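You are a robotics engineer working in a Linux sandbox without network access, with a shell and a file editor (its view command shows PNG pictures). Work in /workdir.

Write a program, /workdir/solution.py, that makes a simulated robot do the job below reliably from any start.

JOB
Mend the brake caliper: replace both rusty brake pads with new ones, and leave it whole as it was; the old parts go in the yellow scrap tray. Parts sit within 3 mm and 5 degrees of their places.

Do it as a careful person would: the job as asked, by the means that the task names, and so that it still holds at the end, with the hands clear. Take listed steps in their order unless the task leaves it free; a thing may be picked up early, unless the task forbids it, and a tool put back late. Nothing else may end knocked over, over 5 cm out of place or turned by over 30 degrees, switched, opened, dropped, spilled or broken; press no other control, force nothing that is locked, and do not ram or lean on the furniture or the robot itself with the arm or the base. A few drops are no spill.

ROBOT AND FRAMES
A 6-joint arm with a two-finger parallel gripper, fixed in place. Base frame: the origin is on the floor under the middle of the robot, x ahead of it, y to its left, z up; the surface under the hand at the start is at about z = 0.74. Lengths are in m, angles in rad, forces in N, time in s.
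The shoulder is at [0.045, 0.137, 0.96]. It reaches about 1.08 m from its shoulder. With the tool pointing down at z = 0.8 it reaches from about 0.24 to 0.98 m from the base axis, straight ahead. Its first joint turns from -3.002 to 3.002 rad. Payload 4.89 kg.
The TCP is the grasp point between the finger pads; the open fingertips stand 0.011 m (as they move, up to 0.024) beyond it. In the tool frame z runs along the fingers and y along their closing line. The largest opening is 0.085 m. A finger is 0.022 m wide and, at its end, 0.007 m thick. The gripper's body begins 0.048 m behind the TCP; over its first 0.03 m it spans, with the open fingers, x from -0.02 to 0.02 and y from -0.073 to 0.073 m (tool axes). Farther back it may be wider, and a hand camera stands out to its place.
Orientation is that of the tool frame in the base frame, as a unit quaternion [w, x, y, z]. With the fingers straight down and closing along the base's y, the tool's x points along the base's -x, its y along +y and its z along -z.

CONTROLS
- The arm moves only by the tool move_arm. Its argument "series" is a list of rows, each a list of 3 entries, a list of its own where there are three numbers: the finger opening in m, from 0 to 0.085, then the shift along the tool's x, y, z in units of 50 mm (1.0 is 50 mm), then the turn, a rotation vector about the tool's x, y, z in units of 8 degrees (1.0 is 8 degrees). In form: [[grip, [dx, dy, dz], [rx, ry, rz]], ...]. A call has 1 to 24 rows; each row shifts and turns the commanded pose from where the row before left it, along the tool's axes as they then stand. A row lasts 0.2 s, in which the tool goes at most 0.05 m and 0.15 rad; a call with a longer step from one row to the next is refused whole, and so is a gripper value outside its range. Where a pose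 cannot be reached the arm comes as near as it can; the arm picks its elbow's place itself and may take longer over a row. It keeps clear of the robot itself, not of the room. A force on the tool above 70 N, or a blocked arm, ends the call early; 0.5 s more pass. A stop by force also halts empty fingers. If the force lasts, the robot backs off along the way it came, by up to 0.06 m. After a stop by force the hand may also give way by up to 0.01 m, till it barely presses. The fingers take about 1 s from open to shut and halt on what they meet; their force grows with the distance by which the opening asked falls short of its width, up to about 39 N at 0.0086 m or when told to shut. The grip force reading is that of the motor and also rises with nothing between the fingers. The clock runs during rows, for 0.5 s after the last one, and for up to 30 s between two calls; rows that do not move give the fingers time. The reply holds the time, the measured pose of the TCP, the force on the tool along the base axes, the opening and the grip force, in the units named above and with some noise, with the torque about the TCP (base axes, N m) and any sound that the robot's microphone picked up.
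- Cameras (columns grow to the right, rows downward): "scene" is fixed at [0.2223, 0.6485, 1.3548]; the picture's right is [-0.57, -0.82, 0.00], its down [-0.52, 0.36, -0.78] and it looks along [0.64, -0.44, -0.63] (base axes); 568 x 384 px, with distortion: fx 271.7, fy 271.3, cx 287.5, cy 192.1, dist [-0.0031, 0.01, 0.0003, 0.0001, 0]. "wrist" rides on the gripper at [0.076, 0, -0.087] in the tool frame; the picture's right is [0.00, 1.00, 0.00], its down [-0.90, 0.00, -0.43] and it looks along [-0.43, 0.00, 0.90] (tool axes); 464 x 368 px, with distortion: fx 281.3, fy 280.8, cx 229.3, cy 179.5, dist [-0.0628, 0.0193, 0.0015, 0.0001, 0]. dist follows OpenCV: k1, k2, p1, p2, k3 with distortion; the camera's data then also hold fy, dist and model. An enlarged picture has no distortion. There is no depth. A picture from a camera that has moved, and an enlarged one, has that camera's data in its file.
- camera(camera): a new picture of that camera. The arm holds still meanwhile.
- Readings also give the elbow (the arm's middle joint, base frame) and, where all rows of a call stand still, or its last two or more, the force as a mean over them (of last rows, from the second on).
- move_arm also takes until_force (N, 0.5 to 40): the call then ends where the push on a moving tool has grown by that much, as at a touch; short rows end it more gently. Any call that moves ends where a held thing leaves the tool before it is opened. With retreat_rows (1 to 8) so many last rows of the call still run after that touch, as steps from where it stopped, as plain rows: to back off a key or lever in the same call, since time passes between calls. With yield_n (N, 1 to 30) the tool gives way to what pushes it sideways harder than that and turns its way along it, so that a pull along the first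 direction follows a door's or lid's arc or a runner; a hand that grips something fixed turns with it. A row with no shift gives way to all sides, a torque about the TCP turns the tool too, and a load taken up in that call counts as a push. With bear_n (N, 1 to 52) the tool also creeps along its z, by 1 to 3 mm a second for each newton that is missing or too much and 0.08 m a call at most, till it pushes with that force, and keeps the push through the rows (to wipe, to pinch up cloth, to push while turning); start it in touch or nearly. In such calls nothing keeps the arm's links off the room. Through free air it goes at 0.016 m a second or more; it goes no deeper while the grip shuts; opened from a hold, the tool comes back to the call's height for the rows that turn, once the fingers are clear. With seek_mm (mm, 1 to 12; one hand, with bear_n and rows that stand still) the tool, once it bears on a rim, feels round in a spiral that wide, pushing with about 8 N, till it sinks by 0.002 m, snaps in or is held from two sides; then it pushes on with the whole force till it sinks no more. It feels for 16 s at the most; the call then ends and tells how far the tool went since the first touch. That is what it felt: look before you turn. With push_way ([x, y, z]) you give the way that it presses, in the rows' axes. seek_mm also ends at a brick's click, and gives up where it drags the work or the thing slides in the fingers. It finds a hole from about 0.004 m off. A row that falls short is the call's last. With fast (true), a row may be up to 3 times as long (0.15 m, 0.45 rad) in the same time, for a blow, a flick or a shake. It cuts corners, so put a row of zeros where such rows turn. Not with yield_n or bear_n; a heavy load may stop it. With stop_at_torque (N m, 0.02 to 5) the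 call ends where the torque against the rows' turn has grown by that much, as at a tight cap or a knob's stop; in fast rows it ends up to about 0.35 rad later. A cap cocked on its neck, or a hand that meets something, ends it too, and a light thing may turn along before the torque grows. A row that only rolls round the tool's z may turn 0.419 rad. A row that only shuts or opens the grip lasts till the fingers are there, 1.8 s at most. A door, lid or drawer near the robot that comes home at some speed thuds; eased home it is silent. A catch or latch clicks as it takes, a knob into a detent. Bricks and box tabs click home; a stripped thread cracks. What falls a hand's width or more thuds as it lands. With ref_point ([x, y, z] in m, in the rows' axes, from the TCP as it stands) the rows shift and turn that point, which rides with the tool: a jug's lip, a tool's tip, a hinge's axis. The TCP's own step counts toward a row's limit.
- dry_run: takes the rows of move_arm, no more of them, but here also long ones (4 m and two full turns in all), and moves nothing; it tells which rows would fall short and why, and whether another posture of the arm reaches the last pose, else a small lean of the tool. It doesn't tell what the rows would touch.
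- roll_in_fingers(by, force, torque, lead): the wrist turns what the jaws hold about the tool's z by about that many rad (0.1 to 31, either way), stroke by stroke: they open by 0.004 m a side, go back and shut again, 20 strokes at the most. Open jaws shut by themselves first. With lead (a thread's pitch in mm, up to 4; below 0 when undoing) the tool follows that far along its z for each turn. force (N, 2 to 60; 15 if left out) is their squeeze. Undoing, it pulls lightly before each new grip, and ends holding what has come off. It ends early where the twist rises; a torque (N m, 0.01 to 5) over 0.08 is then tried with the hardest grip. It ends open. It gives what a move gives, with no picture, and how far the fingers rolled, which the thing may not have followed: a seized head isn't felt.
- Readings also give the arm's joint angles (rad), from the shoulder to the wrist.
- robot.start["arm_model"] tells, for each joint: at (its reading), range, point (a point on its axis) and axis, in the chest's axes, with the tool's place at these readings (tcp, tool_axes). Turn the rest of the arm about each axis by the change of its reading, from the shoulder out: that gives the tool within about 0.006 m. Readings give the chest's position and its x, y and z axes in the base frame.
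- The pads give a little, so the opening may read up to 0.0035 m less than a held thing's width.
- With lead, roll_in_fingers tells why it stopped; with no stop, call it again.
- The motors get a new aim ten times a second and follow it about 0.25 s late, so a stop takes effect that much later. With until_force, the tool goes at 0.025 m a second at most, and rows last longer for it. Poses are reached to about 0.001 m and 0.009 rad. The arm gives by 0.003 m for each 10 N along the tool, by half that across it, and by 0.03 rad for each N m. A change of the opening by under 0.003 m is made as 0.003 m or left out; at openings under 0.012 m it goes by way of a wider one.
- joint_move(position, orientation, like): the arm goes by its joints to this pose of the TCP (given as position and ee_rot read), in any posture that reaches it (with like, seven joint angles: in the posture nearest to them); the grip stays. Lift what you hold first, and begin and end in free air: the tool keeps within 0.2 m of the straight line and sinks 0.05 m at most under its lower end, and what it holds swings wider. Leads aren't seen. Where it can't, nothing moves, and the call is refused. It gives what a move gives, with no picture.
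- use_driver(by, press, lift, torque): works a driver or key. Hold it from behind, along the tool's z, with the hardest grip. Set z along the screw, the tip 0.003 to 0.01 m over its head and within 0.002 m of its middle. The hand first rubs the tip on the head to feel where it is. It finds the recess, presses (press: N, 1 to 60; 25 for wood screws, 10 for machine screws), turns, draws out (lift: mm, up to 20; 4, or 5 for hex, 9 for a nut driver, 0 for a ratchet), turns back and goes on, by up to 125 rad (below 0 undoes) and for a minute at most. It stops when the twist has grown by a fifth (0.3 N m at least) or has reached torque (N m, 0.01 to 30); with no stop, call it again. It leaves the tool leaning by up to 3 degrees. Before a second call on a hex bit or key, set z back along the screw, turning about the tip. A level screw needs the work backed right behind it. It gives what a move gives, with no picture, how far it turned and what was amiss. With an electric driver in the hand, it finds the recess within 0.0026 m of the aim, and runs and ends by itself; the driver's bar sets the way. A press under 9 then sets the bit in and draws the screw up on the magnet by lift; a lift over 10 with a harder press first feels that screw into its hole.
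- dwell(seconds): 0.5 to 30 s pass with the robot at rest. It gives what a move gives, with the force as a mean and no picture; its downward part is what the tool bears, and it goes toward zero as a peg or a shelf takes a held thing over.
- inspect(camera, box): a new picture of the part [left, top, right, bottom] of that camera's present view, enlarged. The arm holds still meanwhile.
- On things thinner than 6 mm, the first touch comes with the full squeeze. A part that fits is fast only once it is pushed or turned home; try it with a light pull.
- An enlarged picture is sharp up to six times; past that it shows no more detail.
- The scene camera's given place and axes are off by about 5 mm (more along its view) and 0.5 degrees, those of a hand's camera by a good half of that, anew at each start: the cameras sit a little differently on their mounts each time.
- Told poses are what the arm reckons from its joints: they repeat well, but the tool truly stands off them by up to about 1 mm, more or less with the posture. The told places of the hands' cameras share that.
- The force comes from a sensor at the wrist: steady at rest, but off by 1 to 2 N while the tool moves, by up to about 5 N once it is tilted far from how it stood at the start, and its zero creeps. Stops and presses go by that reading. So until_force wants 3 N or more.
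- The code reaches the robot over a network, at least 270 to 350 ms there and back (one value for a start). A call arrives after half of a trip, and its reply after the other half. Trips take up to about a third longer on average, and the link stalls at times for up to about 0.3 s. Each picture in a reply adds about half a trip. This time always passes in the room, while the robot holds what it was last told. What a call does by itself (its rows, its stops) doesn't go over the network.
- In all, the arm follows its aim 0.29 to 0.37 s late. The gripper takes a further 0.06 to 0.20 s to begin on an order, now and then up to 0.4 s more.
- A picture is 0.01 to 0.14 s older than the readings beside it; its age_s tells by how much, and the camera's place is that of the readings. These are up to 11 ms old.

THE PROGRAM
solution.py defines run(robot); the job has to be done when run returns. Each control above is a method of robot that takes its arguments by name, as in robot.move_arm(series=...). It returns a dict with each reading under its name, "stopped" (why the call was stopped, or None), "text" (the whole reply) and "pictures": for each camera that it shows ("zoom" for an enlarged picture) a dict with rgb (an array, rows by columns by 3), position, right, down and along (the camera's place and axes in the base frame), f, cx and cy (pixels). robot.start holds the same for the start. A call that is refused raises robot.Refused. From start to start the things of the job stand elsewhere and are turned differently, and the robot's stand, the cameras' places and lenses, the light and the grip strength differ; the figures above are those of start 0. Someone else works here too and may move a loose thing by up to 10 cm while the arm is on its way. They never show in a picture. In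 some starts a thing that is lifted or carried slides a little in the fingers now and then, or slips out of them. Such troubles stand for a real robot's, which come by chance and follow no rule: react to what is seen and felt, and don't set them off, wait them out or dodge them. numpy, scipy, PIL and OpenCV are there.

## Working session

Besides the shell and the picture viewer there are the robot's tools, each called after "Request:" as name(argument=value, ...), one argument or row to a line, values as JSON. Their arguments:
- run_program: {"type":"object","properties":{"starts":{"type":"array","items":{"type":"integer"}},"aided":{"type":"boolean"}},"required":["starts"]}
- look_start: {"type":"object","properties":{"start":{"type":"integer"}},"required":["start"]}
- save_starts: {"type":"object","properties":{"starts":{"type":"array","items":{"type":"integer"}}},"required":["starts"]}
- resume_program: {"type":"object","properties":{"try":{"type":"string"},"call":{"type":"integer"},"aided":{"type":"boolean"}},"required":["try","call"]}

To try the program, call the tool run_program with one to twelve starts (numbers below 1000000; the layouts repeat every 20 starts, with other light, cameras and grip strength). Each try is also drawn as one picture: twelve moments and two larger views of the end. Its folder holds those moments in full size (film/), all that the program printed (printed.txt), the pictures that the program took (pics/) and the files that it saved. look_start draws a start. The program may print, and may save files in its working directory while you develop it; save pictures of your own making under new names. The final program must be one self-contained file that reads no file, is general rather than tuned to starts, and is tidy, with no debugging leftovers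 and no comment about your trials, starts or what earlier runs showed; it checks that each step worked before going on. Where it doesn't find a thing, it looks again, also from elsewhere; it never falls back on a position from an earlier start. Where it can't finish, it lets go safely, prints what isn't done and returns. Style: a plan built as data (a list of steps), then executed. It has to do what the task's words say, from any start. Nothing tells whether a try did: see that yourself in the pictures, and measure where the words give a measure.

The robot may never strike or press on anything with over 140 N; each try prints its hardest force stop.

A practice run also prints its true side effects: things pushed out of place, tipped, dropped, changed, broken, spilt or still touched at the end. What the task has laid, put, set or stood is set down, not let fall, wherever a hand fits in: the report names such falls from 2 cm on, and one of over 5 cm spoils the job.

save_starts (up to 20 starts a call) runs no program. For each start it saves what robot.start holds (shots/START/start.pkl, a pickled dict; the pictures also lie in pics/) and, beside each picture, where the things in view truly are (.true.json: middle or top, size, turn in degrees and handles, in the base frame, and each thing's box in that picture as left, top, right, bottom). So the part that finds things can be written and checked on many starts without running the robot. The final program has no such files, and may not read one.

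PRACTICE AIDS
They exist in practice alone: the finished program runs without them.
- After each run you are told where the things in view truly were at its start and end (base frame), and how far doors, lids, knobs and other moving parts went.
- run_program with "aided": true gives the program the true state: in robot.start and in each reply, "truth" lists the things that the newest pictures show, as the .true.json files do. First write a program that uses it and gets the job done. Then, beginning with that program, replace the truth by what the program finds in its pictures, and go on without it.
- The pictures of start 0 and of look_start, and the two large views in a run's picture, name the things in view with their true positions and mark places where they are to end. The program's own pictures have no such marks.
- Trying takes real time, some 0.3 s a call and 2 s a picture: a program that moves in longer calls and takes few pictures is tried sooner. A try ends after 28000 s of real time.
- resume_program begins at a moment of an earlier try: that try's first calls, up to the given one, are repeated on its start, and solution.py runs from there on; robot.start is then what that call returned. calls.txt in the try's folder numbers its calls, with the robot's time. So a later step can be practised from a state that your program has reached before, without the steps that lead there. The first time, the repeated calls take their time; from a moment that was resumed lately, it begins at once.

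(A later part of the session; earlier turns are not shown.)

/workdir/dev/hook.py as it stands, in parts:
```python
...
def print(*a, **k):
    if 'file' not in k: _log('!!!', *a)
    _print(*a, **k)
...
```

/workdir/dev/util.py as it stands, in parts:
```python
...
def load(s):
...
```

View /workdir/runs/018_start105/film.png

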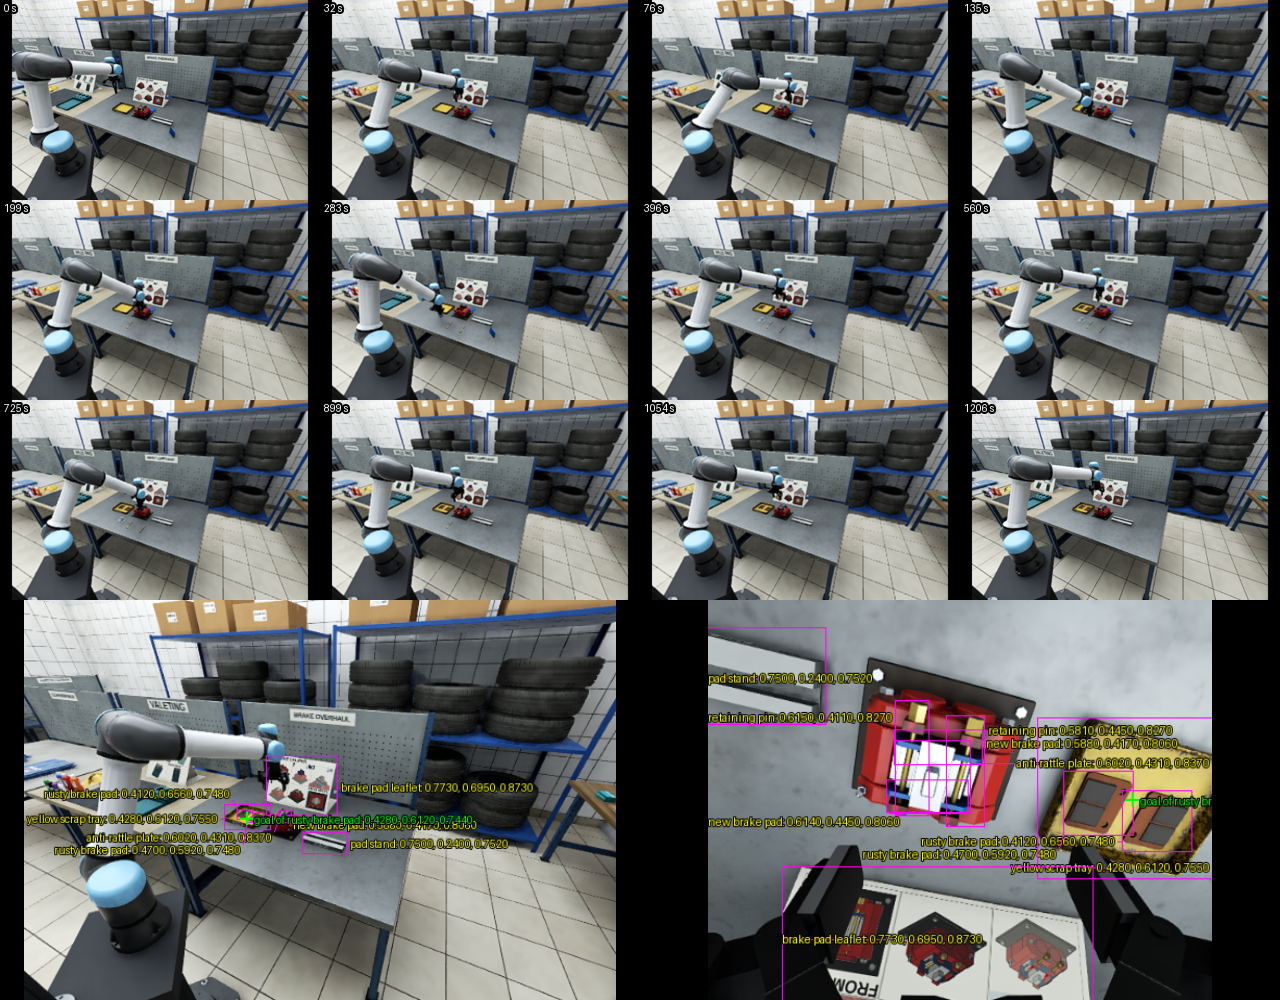

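Request:
run_program(
  starts=[110,111,112,113,114,115,116,117,118,119],
)

```text
start 110: the program ran to its end; ended at 1179 s after 601 calls; force stops 0; side effects: none; picture: runs/019_start110/film.png
truly, at the start (base frame, m): new brake pad middle [0.777, 0.179, 0.769], turned -24.0 degrees; new brake pad middle [0.449, 0.205, 0.769], turned 107.0 degrees; anti-rattle plate middle [0.46, 0.431, 0.837], turned -45.0 degrees; retaining pin middle [0.44, 0.445, 0.827], turned -45.0 degrees; retaining pin middle [0.474, 0.411, 0.827], turned -45.0 degrees; rusty brake pad middle [0.443, 0.415, 0.806], turned -45.0 degrees; rusty brake pad middle [0.476, 0.448, 0.806], turned 135.0 degrees; yellow scrap tray top [0.287, 0.612, 0.744], turned -45.0 degrees; brake pad leaflet middle [0.67, 0.496, 0.873], turned -40.0 degrees; yellow scrap tray middle [0.287, 0.612, 0.755], turned -45.0 degrees
truly, at the end (base frame, m): new brake pad middle [0.447, 0.418, 0.806], turned -45.0 degrees; new brake pad middle [0.473, 0.445, 0.806], turned 135.0 degrees; anti-rattle plate middle [0.46, 0.431, 0.837], turned -45.0 degrees; retaining pin middle [0.44, 0.445, 0.827], turned -46.0 degrees; retaining pin middle [0.474, 0.411, 0.827], turned -46.0 degrees; rusty brake pad middle [0.276, 0.654, 0.748], turned 51.0 degrees; rusty brake pad middle [0.337, 0.593, 0.748], turned -136.0 degrees; yellow scrap tray top [0.287, 0.612, 0.744], turned -45.0 degrees; brake pad leaflet middle [0.67, 0.496, 0.873], turned -40.0 degrees; yellow scrap tray middle [0.287, 0.612, 0.755], turned -45.0 degrees; pad stand middle [0.608, 0.24, 0.752], turned -45.0 degrees
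fit near new pad: stopped in row 9: the held thing left the tool
Both pads are replaced, and the caliper is whole again.

start 111: the program ran to its end; ended at 1024 s after 495 calls; force stops 0; side effects: none; picture: runs/019_start111/film.png
truly, at the start (base frame, m): new brake pad middle [0.615, -0.375, 0.769], turned 37.0 degrees; new brake pad middle [0.439, -0.309, 0.769], turned -80.0 degrees; anti-rattle plate middle [0.58, -0.12, 0.837], turned -90.0 degrees; retaining pin middle [0.576, -0.096, 0.827], turned -90.0 degrees; retaining pin middle [0.576, -0.144, 0.827], turned -90.0 degrees; rusty brake pad middle [0.557, -0.12, 0.806], turned -90.0 degrees; rusty brake pad middle [0.603, -0.12, 0.806], turned 90.0 degrees; yellow scrap tray top [0.585, 0.13, 0.744], turned -90.0 degrees; pad stand middle [0.55, -0.36, 0.752], turned -90.0 degrees
truly, at the end (base frame, m): new brake pad middle [0.561, -0.12, 0.806], turned -90.0 degrees; new brake pad middle [0.599, -0.12, 0.806], turned 90.0 degrees; anti-rattle plate middle [0.581, -0.12, 0.837], turned -90.0 degrees; retaining pin middle [0.576, -0.096, 0.827], turned -91.0 degrees; retaining pin middle [0.576, -0.144, 0.827], turned -91.0 degrees; rusty brake pad middle [0.604, 0.087, 0.748], turned 1.0 degrees; rusty brake pad middle [0.608, 0.173, 0.748], turned 179.0 degrees; yellow scrap tray top [0.585, 0.13, 0.744], turned -90.0 degrees; brake pad leaflet middle [0.82, -0.238, 0.873], turned -106.0 degrees; yellow scrap tray middle [0.585, 0.13, 0.755], turned -90.0 degrees; pad stand middle [0.55, -0.36, 0.752], turned -90.0 degrees
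Both pads are replaced, and the caliper is whole again.

start 112: the program ran to its end; ended at 1097 s after 544 calls; force stops 0; side effects: none; picture: runs/019_start112/film.png
truly, at the start (base frame, m): new brake pad middle [0.367, -0.417, 0.761], turned -45.0 degrees; new brake pad middle [0.36, -0.65, 0.769], turned 99.0 degrees; anti-rattle plate middle [0.502, -0.389, 0.837], turned -135.0 degrees; retaining pin middle [0.516, -0.369, 0.827], turned -135.0 degrees; retaining pin middle [0.482, -0.403, 0.827], turned -135.0 degrees; rusty brake pad middle [0.486, -0.372, 0.806], turned -135.0 degrees; rusty brake pad middle [0.518, -0.405, 0.806], turned 45.0 degrees; yellow scrap tray top [0.682, -0.216, 0.744], turned -135.0 degrees; pad stand middle [0.311, -0.538, 0.752], turned -135.0 degrees
truly, at the end (base frame, m): new brake pad middle [0.488, -0.376, 0.806], turned -136.0 degrees; new brake pad middle [0.515, -0.403, 0.806], turned 45.0 degrees; anti-rattle plate middle [0.502, -0.389, 0.837], turned -135.0 degrees; retaining pin middle [0.516, -0.369, 0.827], turned -136.0 degrees; retaining pin middle [0.482, -0.402, 0.827], turned -136.0 degrees; rusty brake pad middle [0.727, -0.202, 0.748], turned -45.0 degrees; rusty brake pad middle [0.663, -0.264, 0.748], turned 135.0 degrees; yellow scrap tray top [0.682, -0.216, 0.744], turned -135.0 degrees; yellow scrap tray middle [0.682, -0.216, 0.755], turned -135.0 degrees; pad stand middle [0.311, -0.538, 0.752], turned -135.0 degrees; brake pad leaflet middle [0.744, -0.622, 0.873], turned -137.0 degrees
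Both pads are replaced, and the caliper is whole again.

start 113: the program ran to its end; ended at 1160 s after 580 calls; force stops 0; side effects: none; picture: runs/019_start113/film.png
truly, at the start (base frame, m): new brake pad middle [0.718, 0.468, 0.769], turned 143.0 degrees; new brake pad middle [0.347, 0.522, 0.748], turned 99.0 degrees; anti-rattle plate middle [0.46, 0.573, 0.837], turned -45.0 degrees; retaining pin middle [0.44, 0.587, 0.827], turned -45.0 degrees; retaining pin middle [0.474, 0.553, 0.827], turned -45.0 degrees; rusty brake pad middle [0.443, 0.556, 0.806], turned -45.0 degrees; rusty brake pad middle [0.476, 0.589, 0.806], turned 135.0 degrees; yellow scrap tray top [0.287, 0.753, 0.744], turned -45.0 degrees; pad stand middle [0.608, 0.382, 0.752], turned -45.0 degrees
truly, at the end (base frame, m): new brake pad middle [0.473, 0.586, 0.806], turned 135.0 degrees; new brake pad middle [0.446, 0.56, 0.806], turned -45.0 degrees; anti-rattle plate middle [0.459, 0.573, 0.837], turned -45.0 degrees; retaining pin middle [0.44, 0.587, 0.827], turned -46.0 degrees; retaining pin middle [0.474, 0.553, 0.827], turned -45.0 degrees; rusty brake pad middle [0.271, 0.8, 0.748], turned 49.0 degrees; rusty brake pad middle [0.336, 0.733, 0.748], turned -134.0 degrees; yellow scrap tray top [0.287, 0.753, 0.744], turned -45.0 degrees; brake pad leaflet middle [0.628, 0.789, 0.873], turned -58.0 degrees; pad stand middle [0.608, 0.382, 0.752], turned -45.0 degrees; yellow scrap tray middle [0.287, 0.753, 0.755], turned -45.0 degrees
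Both pads are replaced, and the caliper is whole again.

start 114: the program ran to its end; ended at 1015 s after 493 calls; force stops 0; side effects: none; picture: runs/019_start114/film.png
truly, at the start (base frame, m): new brake pad middle [0.33, 0.291, 0.769], turned -43.0 degrees; new brake pad middle [0.815, 0.385, 0.769], turned -68.0 degrees; anti-rattle plate middle [0.53, 0.431, 0.837], turned -45.0 degrees; retaining pin middle [0.51, 0.445, 0.827], turned -45.0 degrees; retaining pin middle [0.544, 0.411, 0.827], turned -45.0 degrees; rusty brake pad middle [0.514, 0.415, 0.806], turned -45.0 degrees; rusty brake pad middle [0.547, 0.448, 0.806], turned 135.0 degrees; yellow scrap tray top [0.357, 0.612, 0.744], turned -45.0 degrees; yellow scrap tray middle [0.357, 0.612, 0.755], turned -45.0 degrees
truly, at the end (base frame, m): new brake pad middle [0.517, 0.418, 0.806], turned -45.0 degrees; new brake pad middle [0.544, 0.444, 0.806], turned 135.0 degrees; anti-rattle plate middle [0.53, 0.431, 0.837], turned -45.0 degrees; retaining pin middle [0.51, 0.445, 0.827], turned -44.0 degrees; retaining pin middle [0.544, 0.411, 0.827], turned -46.0 degrees; rusty brake pad middle [0.343, 0.659, 0.748], turned 50.0 degrees; rusty brake pad middle [0.402, 0.596, 0.748], turned -136.0 degrees; yellow scrap tray top [0.357, 0.612, 0.744], turned -45.0 degrees; brake pad leaflet middle [0.678, 0.667, 0.873], turned -46.0 degrees; yellow scrap tray middle [0.357, 0.612, 0.755], turned -45.0 degrees; pad stand middle [0.679, 0.24, 0.752], turned -45.0 degrees
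Both pads are replaced, and the caliper is whole again.

start 115: the program ran to its end; ended at 1121 s after 541 calls; force stops 0; side effects: none; picture: runs/019_start115/film.png
truly, at the start (base frame, m): new brake pad middle [0.759, 0.159, 0.769], turned -97.0 degrees; new brake pad middle [0.595, 0.266, 0.769], turned 126.0 degrees; anti-rattle plate middle [0.53, 0.431, 0.837], turned -45.0 degrees; retaining pin middle [0.51, 0.445, 0.827], turned -45.0 degrees; retaining pin middle [0.544, 0.411, 0.827], turned -45.0 degrees; rusty brake pad middle [0.514, 0.415, 0.806], turned -45.0 degrees; rusty brake pad middle [0.547, 0.448, 0.806], turned 135.0 degrees; yellow scrap tray top [0.357, 0.612, 0.744], turned -45.0 degrees; yellow scrap tray middle [0.357, 0.612, 0.755], turned -45.0 degrees
truly, at the end (base frame, m): new brake pad middle [0.544, 0.444, 0.806], turned 135.0 degrees; new brake pad middle [0.517, 0.418, 0.806], turned -45.0 degrees; anti-rattle plate middle [0.53, 0.431, 0.837], turned -45.0 degrees; retaining pin middle [0.51, 0.445, 0.827], turned -46.0 degrees; retaining pin middle [0.545, 0.411, 0.827], turned -45.0 degrees; rusty brake pad middle [0.342, 0.657, 0.748], turned 46.0 degrees; rusty brake pad middle [0.4, 0.596, 0.748], turned -135.0 degrees; yellow scrap tray top [0.357, 0.612, 0.744], turned -45.0 degrees; brake pad leaflet middle [0.652, 0.695, 0.873], turned -62.0 degrees; yellow scrap tray middle [0.357, 0.612, 0.755], turned -45.0 degrees; pad stand middle [0.785, 0.258, 0.752], turned -77.0 degrees
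Both pads are replaced, and the caliper is whole again.

start 116: the program ran to its end; ended at 1252 s after 611 calls; force stops 0; side effects: none; picture: runs/019_start116/film.png
truly, at the start (base frame, m): new brake pad middle [0.502, -0.268, 0.761], turned -44.0 degrees; new brake pad middle [0.647, -0.416, 0.769], turned -147.0 degrees; anti-rattle plate middle [0.644, -0.247, 0.837], turned -135.0 degrees; retaining pin middle [0.657, -0.227, 0.827], turned -135.0 degrees; retaining pin middle [0.624, -0.261, 0.827], turned -135.0 degrees; rusty brake pad middle [0.627, -0.231, 0.806], turned -135.0 degrees; rusty brake pad middle [0.66, -0.264, 0.806], turned 45.0 degrees; yellow scrap tray top [0.824, -0.074, 0.744], turned -135.0 degrees; pad stand middle [0.453, -0.396, 0.752], turned -135.0 degrees
truly, at the end (base frame, m): new brake pad middle [0.63, -0.234, 0.806], turned -135.0 degrees; new brake pad middle [0.657, -0.26, 0.806], turned 45.0 degrees; anti-rattle plate middle [0.643, -0.248, 0.837], turned -135.0 degrees; retaining pin middle [0.658, -0.227, 0.827], turned -135.0 degrees; retaining pin middle [0.624, -0.261, 0.827], turned -135.0 degrees; rusty brake pad middle [0.867, -0.06, 0.748], turned 135.0 degrees; rusty brake pad middle [0.798, -0.122, 0.748], turned -46.0 degrees; yellow scrap tray top [0.824, -0.074, 0.744], turned -135.0 degrees; yellow scrap tray middle [0.824, -0.074, 0.755], turned -135.0 degrees; pad stand middle [0.453, -0.396, 0.752], turned -135.0 degrees; brake pad leaflet middle [0.957, -0.397, 0.873], turned -145.0 degrees
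Both pads are replaced, and the caliper is whole again.

start 117: the program ran to its end; ended at 1048 s after 502 calls; force stops 0; side effects: none; picture: runs/019_start117/film.png
truly, at the start (base frame, m): new brake pad middle [0.514, 0.182, 0.769], turned -46.0 degrees; new brake pad middle [0.774, 0.245, 0.769], turned 91.0 degrees; anti-rattle plate middle [0.495, 0.396, 0.837], turned -45.0 degrees; retaining pin middle [0.475, 0.41, 0.827], turned -45.0 degrees; retaining pin middle [0.509, 0.376, 0.827], turned -45.0 degrees; rusty brake pad middle [0.479, 0.379, 0.806], turned -45.0 degrees; rusty brake pad middle [0.512, 0.412, 0.806], turned 135.0 degrees; yellow scrap tray top [0.322, 0.576, 0.744], turned -45.0 degrees; yellow scrap tray middle [0.322, 0.576, 0.755], turned -45.0 degrees
truly, at the end (base frame, m): new brake pad middle [0.481, 0.383, 0.806], turned -45.0 degrees; new brake pad middle [0.509, 0.409, 0.806], turned 135.0 degrees; anti-rattle plate middle [0.494, 0.396, 0.837], turned -45.0 degrees; retaining pin middle [0.475, 0.41, 0.827], turned -46.0 degrees; retaining pin middle [0.509, 0.376, 0.827], turned -45.0 degrees; rusty brake pad middle [0.305, 0.624, 0.748], turned 47.0 degrees; rusty brake pad middle [0.366, 0.56, 0.748], turned -134.0 degrees; yellow scrap tray top [0.322, 0.576, 0.744], turned -45.0 degrees; brake pad leaflet middle [0.716, 0.556, 0.873], turned -45.0 degrees; yellow scrap tray middle [0.322, 0.576, 0.755], turned -45.0 degrees; pad stand middle [0.676, 0.252, 0.752], turned -38.0 degrees
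Both pads are replaced, and the caliper is whole again.

start 118: the program ran to its end; ended at 1063 s after 508 calls; force stops 0; side effects: none; picture: runs/019_start118/film.png
truly, at the start (base frame, m): new brake pad middle [0.582, -0.135, 0.769], turned 79.0 degrees; new brake pad middle [0.832, -0.218, 0.769], turned -172.0 degrees; anti-rattle plate middle [0.78, -0.07, 0.837], turned -90.0 degrees; retaining pin middle [0.776, -0.046, 0.827], turned -90.0 degrees; retaining pin middle [0.776, -0.094, 0.827], turned -90.0 degrees; rusty brake pad middle [0.757, -0.07, 0.806], turned -90.0 degrees; rusty brake pad middle [0.803, -0.07, 0.806], turned 90.0 degrees; yellow scrap tray top [0.785, 0.18, 0.744], turned -90.0 degrees
truly, at the end (base frame, m): new brake pad middle [0.799, -0.069, 0.806], turned 90.0 degrees; new brake pad middle [0.761, -0.07, 0.806], turned -90.0 degrees; anti-rattle plate middle [0.78, -0.071, 0.837], turned -90.0 degrees; retaining pin middle [0.776, -0.046, 0.827], turned -91.0 degrees; retaining pin middle [0.775, -0.094, 0.827], turned -91.0 degrees; rusty brake pad middle [0.805, 0.221, 0.748], turned 1.0 degrees; rusty brake pad middle [0.801, 0.13, 0.748], turned 180.0 degrees; yellow scrap tray top [0.785, 0.18, 0.744], turned -90.0 degrees; yellow scrap tray middle [0.785, 0.18, 0.755], turned -90.0 degrees; brake pad leaflet middle [1.106, -0.095, 0.873], turned -98.0 degrees; pad stand middle [0.75, -0.31, 0.752], turned -90.0 degrees
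fit plate: the plate is no longer where it was seen
Both pads are replaced, and the caliper is whole again.

start 119: the program ran to its end; ended at 1001 s after 503 calls; force stops 0; side effects: none; picture: runs/019_start119/film.png
truly, at the start (base frame, m): new brake pad middle [0.521, 0.042, 0.769], turned 17.0 degrees; new brake pad middle [0.52, -0.326, 0.769], turned -101.0 degrees; anti-rattle plate middle [0.68, 0.03, 0.837], turned -90.0 degrees; retaining pin middle [0.676, 0.054, 0.827], turned -90.0 degrees; retaining pin middle [0.676, 0.006, 0.827], turned -90.0 degrees; rusty brake pad middle [0.657, 0.03, 0.806], turned -90.0 degrees; rusty brake pad middle [0.703, 0.03, 0.806], turned 90.0 degrees; yellow scrap tray top [0.685, 0.28, 0.744], turned -90.0 degrees; pad stand middle [0.65, -0.21, 0.752], turned -90.0 degrees
truly, at the end (base frame, m): new brake pad middle [0.699, 0.031, 0.806], turned 90.0 degrees; new brake pad middle [0.661, 0.029, 0.806], turned -90.0 degrees; anti-rattle plate middle [0.68, 0.03, 0.837], turned -90.0 degrees; retaining pin middle [0.676, 0.054, 0.827], turned -91.0 degrees; retaining pin middle [0.676, 0.006, 0.827], turned -89.0 degrees; rusty brake pad middle [0.703, 0.322, 0.748], turned 1.0 degrees; rusty brake pad middle [0.703, 0.229, 0.748], turned 180.0 degrees; yellow scrap tray top [0.685, 0.28, 0.744], turned -90.0 degrees; brake pad leaflet middle [0.931, 0.146, 0.873], turned -103.0 degrees; yellow scrap tray middle [0.685, 0.28, 0.755], turned -90.0 degrees; pad stand middle [0.65, -0.21, 0.752], turned -90.0 degrees
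Both pads are replaced, and the caliper is whole again.
```

Request:
save_starts(
  starts=[115,117],
)

```text
shots/115: start.pkl, pics/000_scene.true.json, pics/000_wrist.true.json
shots/117: start.pkl, pics/000_scene.true.json, pics/000_wrist.true.json
```

```bash
cd /workdir; for s in 15 17 115 117; do echo == $s; for f in $(find shots/$s -name '*.true.json'); do python - "$f" <<'EOF'
import json,sys
d=json.load(open(sys.argv[1]))
L=d if isinstance(d,list) else d.get('things',d)
for t in L:
    if 'stand' in str(t): print(sys.argv[1], t)
EOF
done; done; ls runs/019_start115; ls runs/019_start115/pics | wc -l; ls runs/019_start115/pics | head -8; ls runs/019_start115/film; head -5 runs/019_start115/calls.txt; grep -n -i "left the tool" -B3 -A3 runs/019_start110/calls.txt | cut -c1-250
```

```text
== 15
== 17
== 115
== 117
calls.txt
film
film.png
pics
printed.txt
solution.py
216
000_scene.json
000_scene.png
000_wrist.json
000_wrist.png
001_wrist.json
001_wrist.png
002_scene.json
002_scene.png
00_0s.png
01_32s.png
02_75s.png
03_119s.png
04_175s.png
05_246s.png
06_389s.png
07_545s.png
08_706s.png
09_830s.png
10_974s.png
11_1121s.png
1 0.2 s camera
2 0.8 s camera
3 7.2 s dry_run
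4 11.2 s move_arm
5 11.6 s camera
```

```bash
cd /workdir; cat shots/115/pics/*.true.json | head -c 1500; echo; ls runs | grep -E "start(15|17|35|37|55|57)$"; ls runs/019_start115/pics | grep png | tr '\n' ' '
```

```text
{"time_s": 0.0, "things": [{"name": "new brake pad", "centre": [0.759, 0.159, 0.769], "size": [0.075, 0.015, 0.06], "yaw": -97.0, "tilt": 8, "foot_top_z": [0.739, 0.8], "box": [61, 308, 101, 331]}, {"name": "new brake pad", "centre": [0.595, 0.266, 0.769], "size": [0.075, 0.015, 0.06], "yaw": 126.0, "tilt": 8, "foot_top_z": [0.739, 0.8], "box": [127, 272, 162, 283]}, {"name": "anti-rattle plate", "centre": [0.53, 0.431, 0.837], "size": [0.062, 0.062, 0.031], "yaw": -45.0, "tilt": 0, "foot_top_z": [0.821, 0.852], "box": [185, 265, 210, 291]}, {"name": "retaining pin", "centre": [0.51, 0.445, 0.827], "size": [0.013, 0.015, 0.106], "yaw": -45.0, "tilt": 90, "foot_top_z": [0.819, 0.835], "box": [196, 254, 211, 291]}, {"name": "retaining pin", "centre": [0.544, 0.411, 0.827], "size": [0.013, 0.015, 0.106], "yaw": -45.0, "tilt": 90, "foot_top_z": [0.819, 0.835], "box": [180, 261, 194, 299]}, {"name": "rusty brake pad", "centre": [0.514, 0.415, 0.806], "size": [0.075, 0.008, 0.06], "yaw": -45.0, "tilt": 0, "foot_top_z": [0.776, 0.836], "box": [180, 263, 209, 276]}, {"name": "rusty brake pad", "centre": [0.547, 0.448, 0.806], "size": [0.075, 0.008, 0.06], "yaw": 135.0, "tilt": 0, "foot_top_z": [0.776, 0.836], "box": [186, 279, 215, 294]}, {"name": "yellow scrap tray", "top": [0.357, 0.612, 0.744], "size": [0.184, 0.144], "yaw": -45.0}, {"name": "yellow scrap tray", "centre": [0.357, 0.612, 0.755], "size": [0.2, 0.16, 0.03], "yaw": -45.0, "tilt": 0, "foot_top_z": [0.74, 0.77], "box": 
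011_start15
011_start17
012_start17
013_start17
014_start17
017_start55
017_start57
000_scene.png 000_wrist.png 001_wrist.png 002_scene.png 006_wrist.png 010_zoom.png 014_zoom.png 018_zoom.png 022_zoom.png 026_wrist.png 029_wrist.png 033_wrist.png 034_scene.png 038_zoom.png 042_zoom.png 046_zoom.png 050_zoom.png 054_zoom.png 058_zoom.png 069_zoom.png 082_zoom.png 083_wrist.png 092_zoom.png 096_zoom.png 099_zoom.png 103_zoom.png 111_zoom.png 123_zoom.png 124_wrist.png 132_zoom.png 135_zoom.png 139_zoom.png 142_zoom.png 150_zoom.png 158_zoom.png 159_wrist.png 167_zoom.png 171_zoom.png 174_zoom.png 179_zoom.png 182_wrist.png 191_zoom.png 199_zoom.png 200_wrist.png 207_zoom.png 211_zoom.png 214_wrist.png 217_zoom.png 221_zoom.png 224_wrist.png 233_zoom.png 243_zoom.png 244_wrist.png 251_zoom.png 254_zoom.png 258_wrist.png 261_zoom.png 264_zoom.png 271_zoom.png 283_zoom.png 295_zoom.png 299_zoom.png 302_zoom.png 305_zoom.png 310_zoom.png 319_zoom.png 332_zoom.png 335_zoom.png 338_zoom.png 341_zoom.png 346_zoom.png 353_zoom.png 369_zoom.png 372_zoom.png 375_zoom.png 378_zoom.png 382_zoom.png 391_zoom.png 406_zoom.png 409_zoom.png 418_zoom.png 422_zoom.png 425_zoom.png 428_zoom.png 435_zoom.png 442_zoom.png 455_zoom.png 458_zoom.png 470_zoom.png 473_zoom.png 476_zoom.png 479_zoom.png 482_zoom.png 486_zoom.png 497_zoom.png 510_zoom.png 513_zoom.png 522_zoom.png 535_zoom.png 538_zoom.png 550_zoom.png 562_zoom.png 565_zoom.png 568_zoom.png 571_zoom.png 581_zoom.png 591_zoom.png 595_zoom.png 
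```

```bash
cd /workdir; python - <<'EOF'
from PIL import Image
import glob
W=Image.new('RGB',(1400,1000))
for r,run in enumerate(['019_start115','019_start117']):
    f=sorted(glob.glob(f'runs/{run}/film/*.png'))
    for c,g in enumerate([f[0],f[-1]]):
        im=Image.open(g).convert('RGB'); print(im.size)
        w,h=im.size
        W.paste(im.crop((int(w*.28),int(h*.36),int(w*.68),int(h*.78))).resize((700,500),Image.LANCZOS),(c*700,r*500))
W.save('a.png')
EOF
```

```text
(640, 400)
(640, 400)
(640, 400)
(640, 400)
```

View /workdir/a.png

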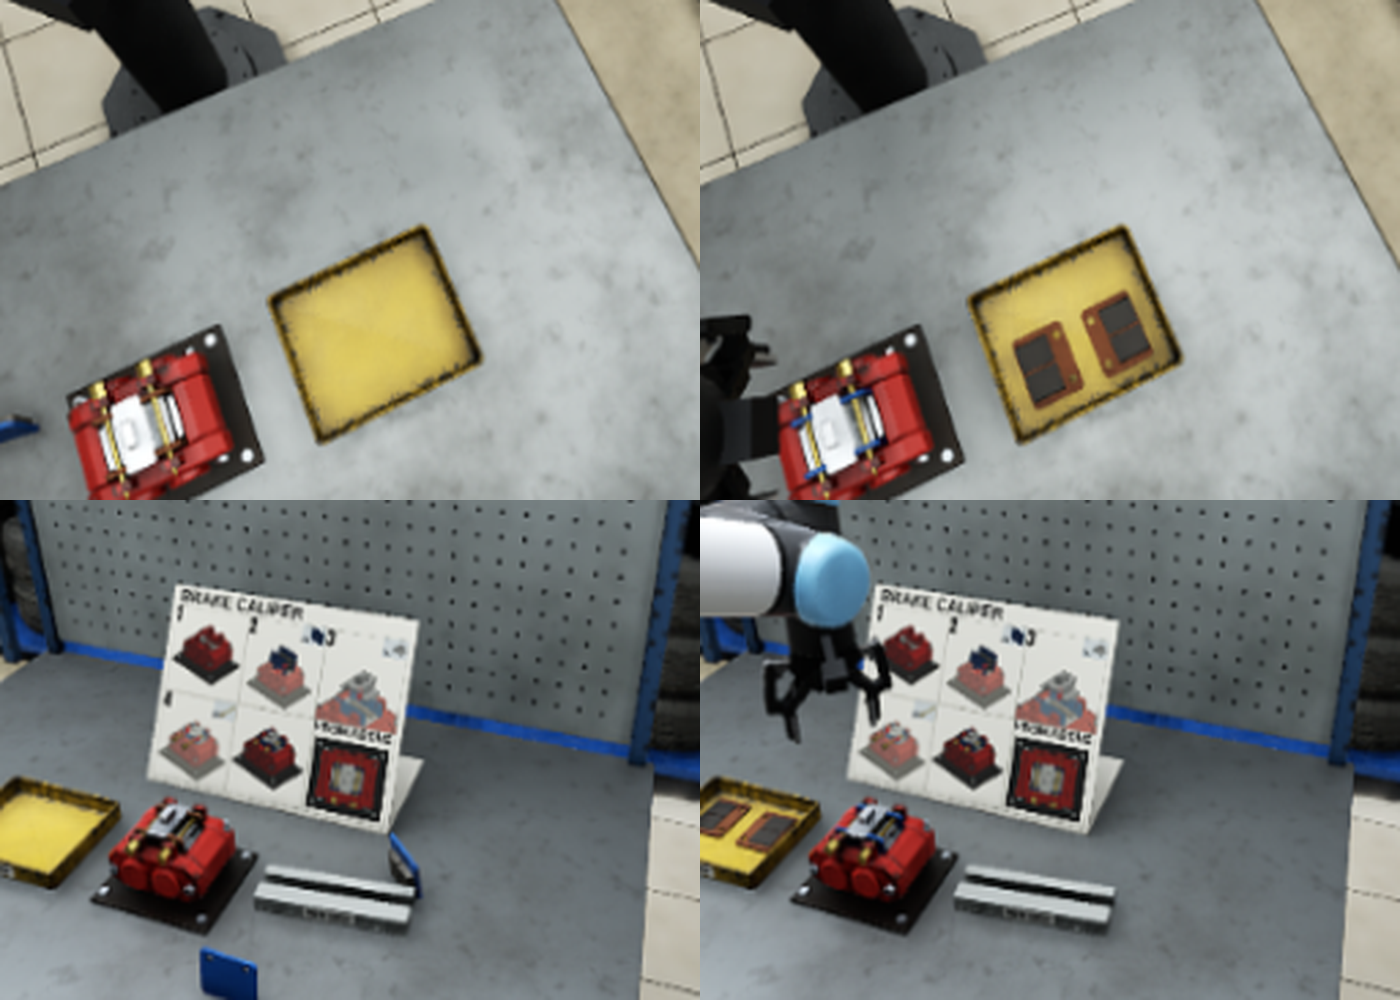

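```bash
cd /workdir; python - <<'EOF'
from PIL import Image
import glob
W=Image.new('RGB',(1280,400))
f=sorted(glob.glob('runs/019_start115/film/*.png'))
for c,g in enumerate([f[0],f[-1]]):
    im=Image.open(g).convert('RGB')
    W.paste(im.crop((0,200,320,400)).resize((640,400),Image.LANCZOS),(c*640,0))
W.save('a.png')
EOF
for r in runs/018_* runs/019_*; do echo "$r: $(cat $r/printed.txt | tr '\n' '|')"; done; cmp solution.py runs/019_start119/solution.py && echo same
```

```text
runs/018_start100: Both pads are replaced, and the caliper is whole again.|
runs/018_start101: Both pads are replaced, and the caliper is whole again.|
runs/018_start102: Both pads are replaced, and the caliper is whole again.|
runs/018_start103: Both pads are replaced, and the caliper is whole again.|
runs/018_start104: Both pads are replaced, and the caliper is whole again.|
runs/018_start105: fit plate: the plate is no longer where it was seen|Both pads are replaced, and the caliper is whole again.|
runs/018_start106: Both pads are replaced, and the caliper is whole again.|
runs/018_start107: Both pads are replaced, and the caliper is whole again.|
runs/018_start108: drive_home left pin: the fingers met something on their way to the left pin|Both pads are replaced, and the caliper is whole again.|
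runs/018_start109: Both pads are replaced, and the caliper is whole again.|
runs/019_start110: fit near new pad: stopped in row 9: the held thing left the tool|Both pads are replaced, and the caliper is whole again.|
runs/019_start111: Both pads are replaced, and the caliper is whole again.|
runs/019_start112: Both pads are replaced, and the caliper is whole again.|
runs/019_start113: Both pads are replaced, and the caliper is whole again.|
runs/019_start114: Both pads are replaced, and the caliper is whole again.|
runs/019_start115: Both pads are replaced, and the caliper is whole again.|
runs/019_start116: Both pads are replaced, and the caliper is whole again.|
runs/019_start117: Both pads are replaced, and the caliper is whole again.|
runs/019_start118: fit plate: the plate is no longer where it was seen|Both pads are replaced, and the caliper is whole again.|
runs/019_start119: Both pads are replaced, and the caliper is whole again.|
same
```

View /workdir/a.png

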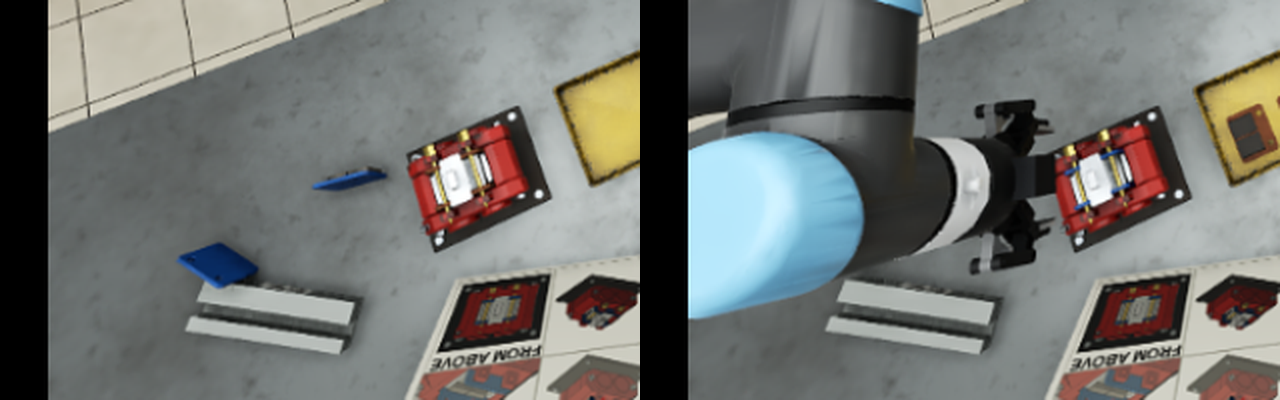

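```bash
cd /workdir; cat > dev/sheet.py <<'EOF'
import sys,glob,os
from PIL import Image,ImageDraw
run,a,b,out=sys.argv[1],int(sys.argv[2]),int(sys.argv[3]),sys.argv[4]
fs=[f for f in sorted(glob.glob(f'/workdir/runs/{run}/pics/*.png')) if a<=int(os.path.basename(f)[:3])<=b]
n=len(fs); cols=8 if n>20 else (5 if n>9 else 3); w=1440//cols; h=int(w*.79)
W=Image.new('RGB',(cols*w,-(-n//cols)*h))
for k,f in enumerate(fs):
    im=Image.open(f).convert('RGB').resize((w,h),Image.LANCZOS)
    d=ImageDraw.Draw(im); d.rectangle((0,0,60,12),fill=0); d.text((1,0),os.path.basename(f)[:-4],fill=(255,255,0))
    W.paste(im,(k%cols*w,k//cols*h))
W.save('/workdir/'+out)
EOF
python dev/sheet.py 019_start110 285 480 a.png; python dev/sheet.py 019_start118 345 440 b.png
```

```text
(no output)
```

View /workdir/a.png

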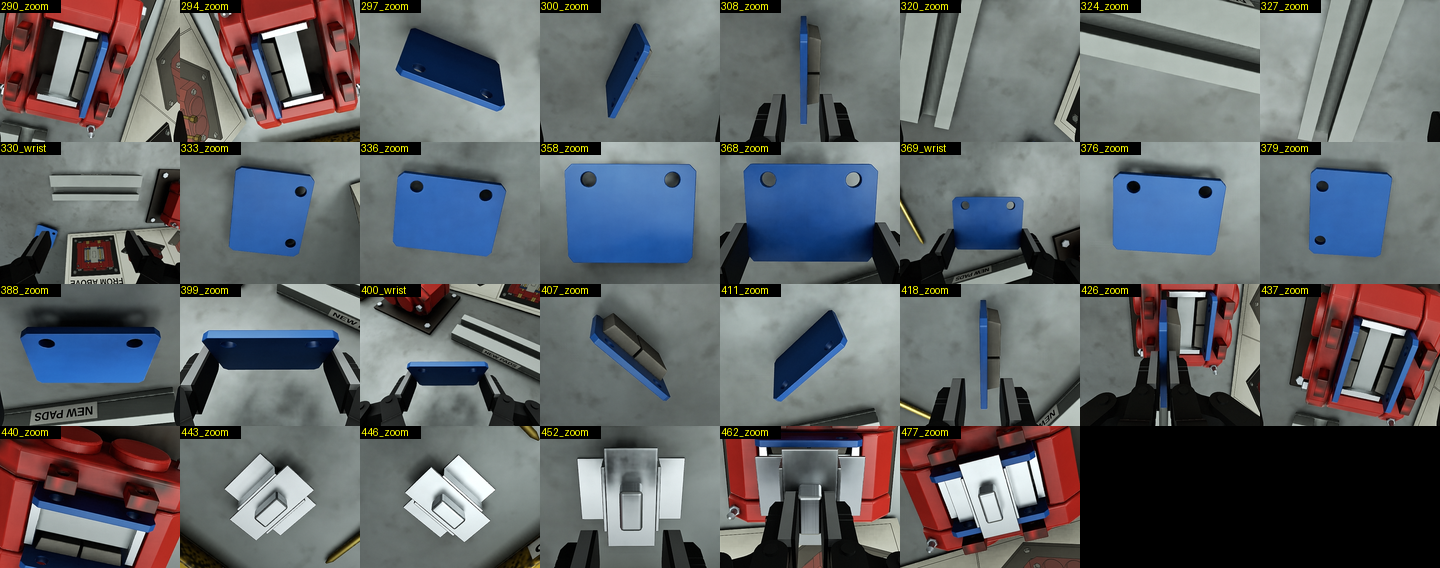

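View /workdir/b.png

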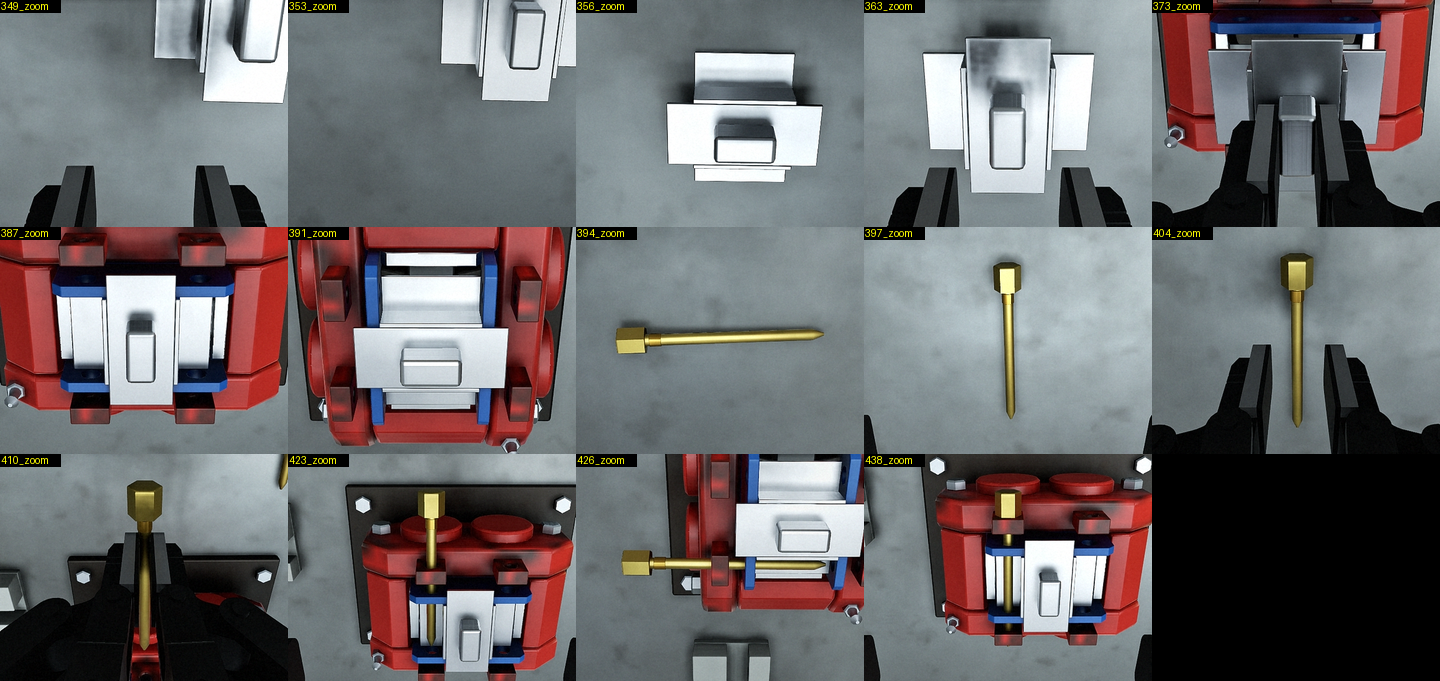

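```bash
cd /workdir; python dev/sheet.py 018_start105 385 440 a.png; python dev/sheet.py 018_start108 425 500 b.png
```

```text
(no output)
```

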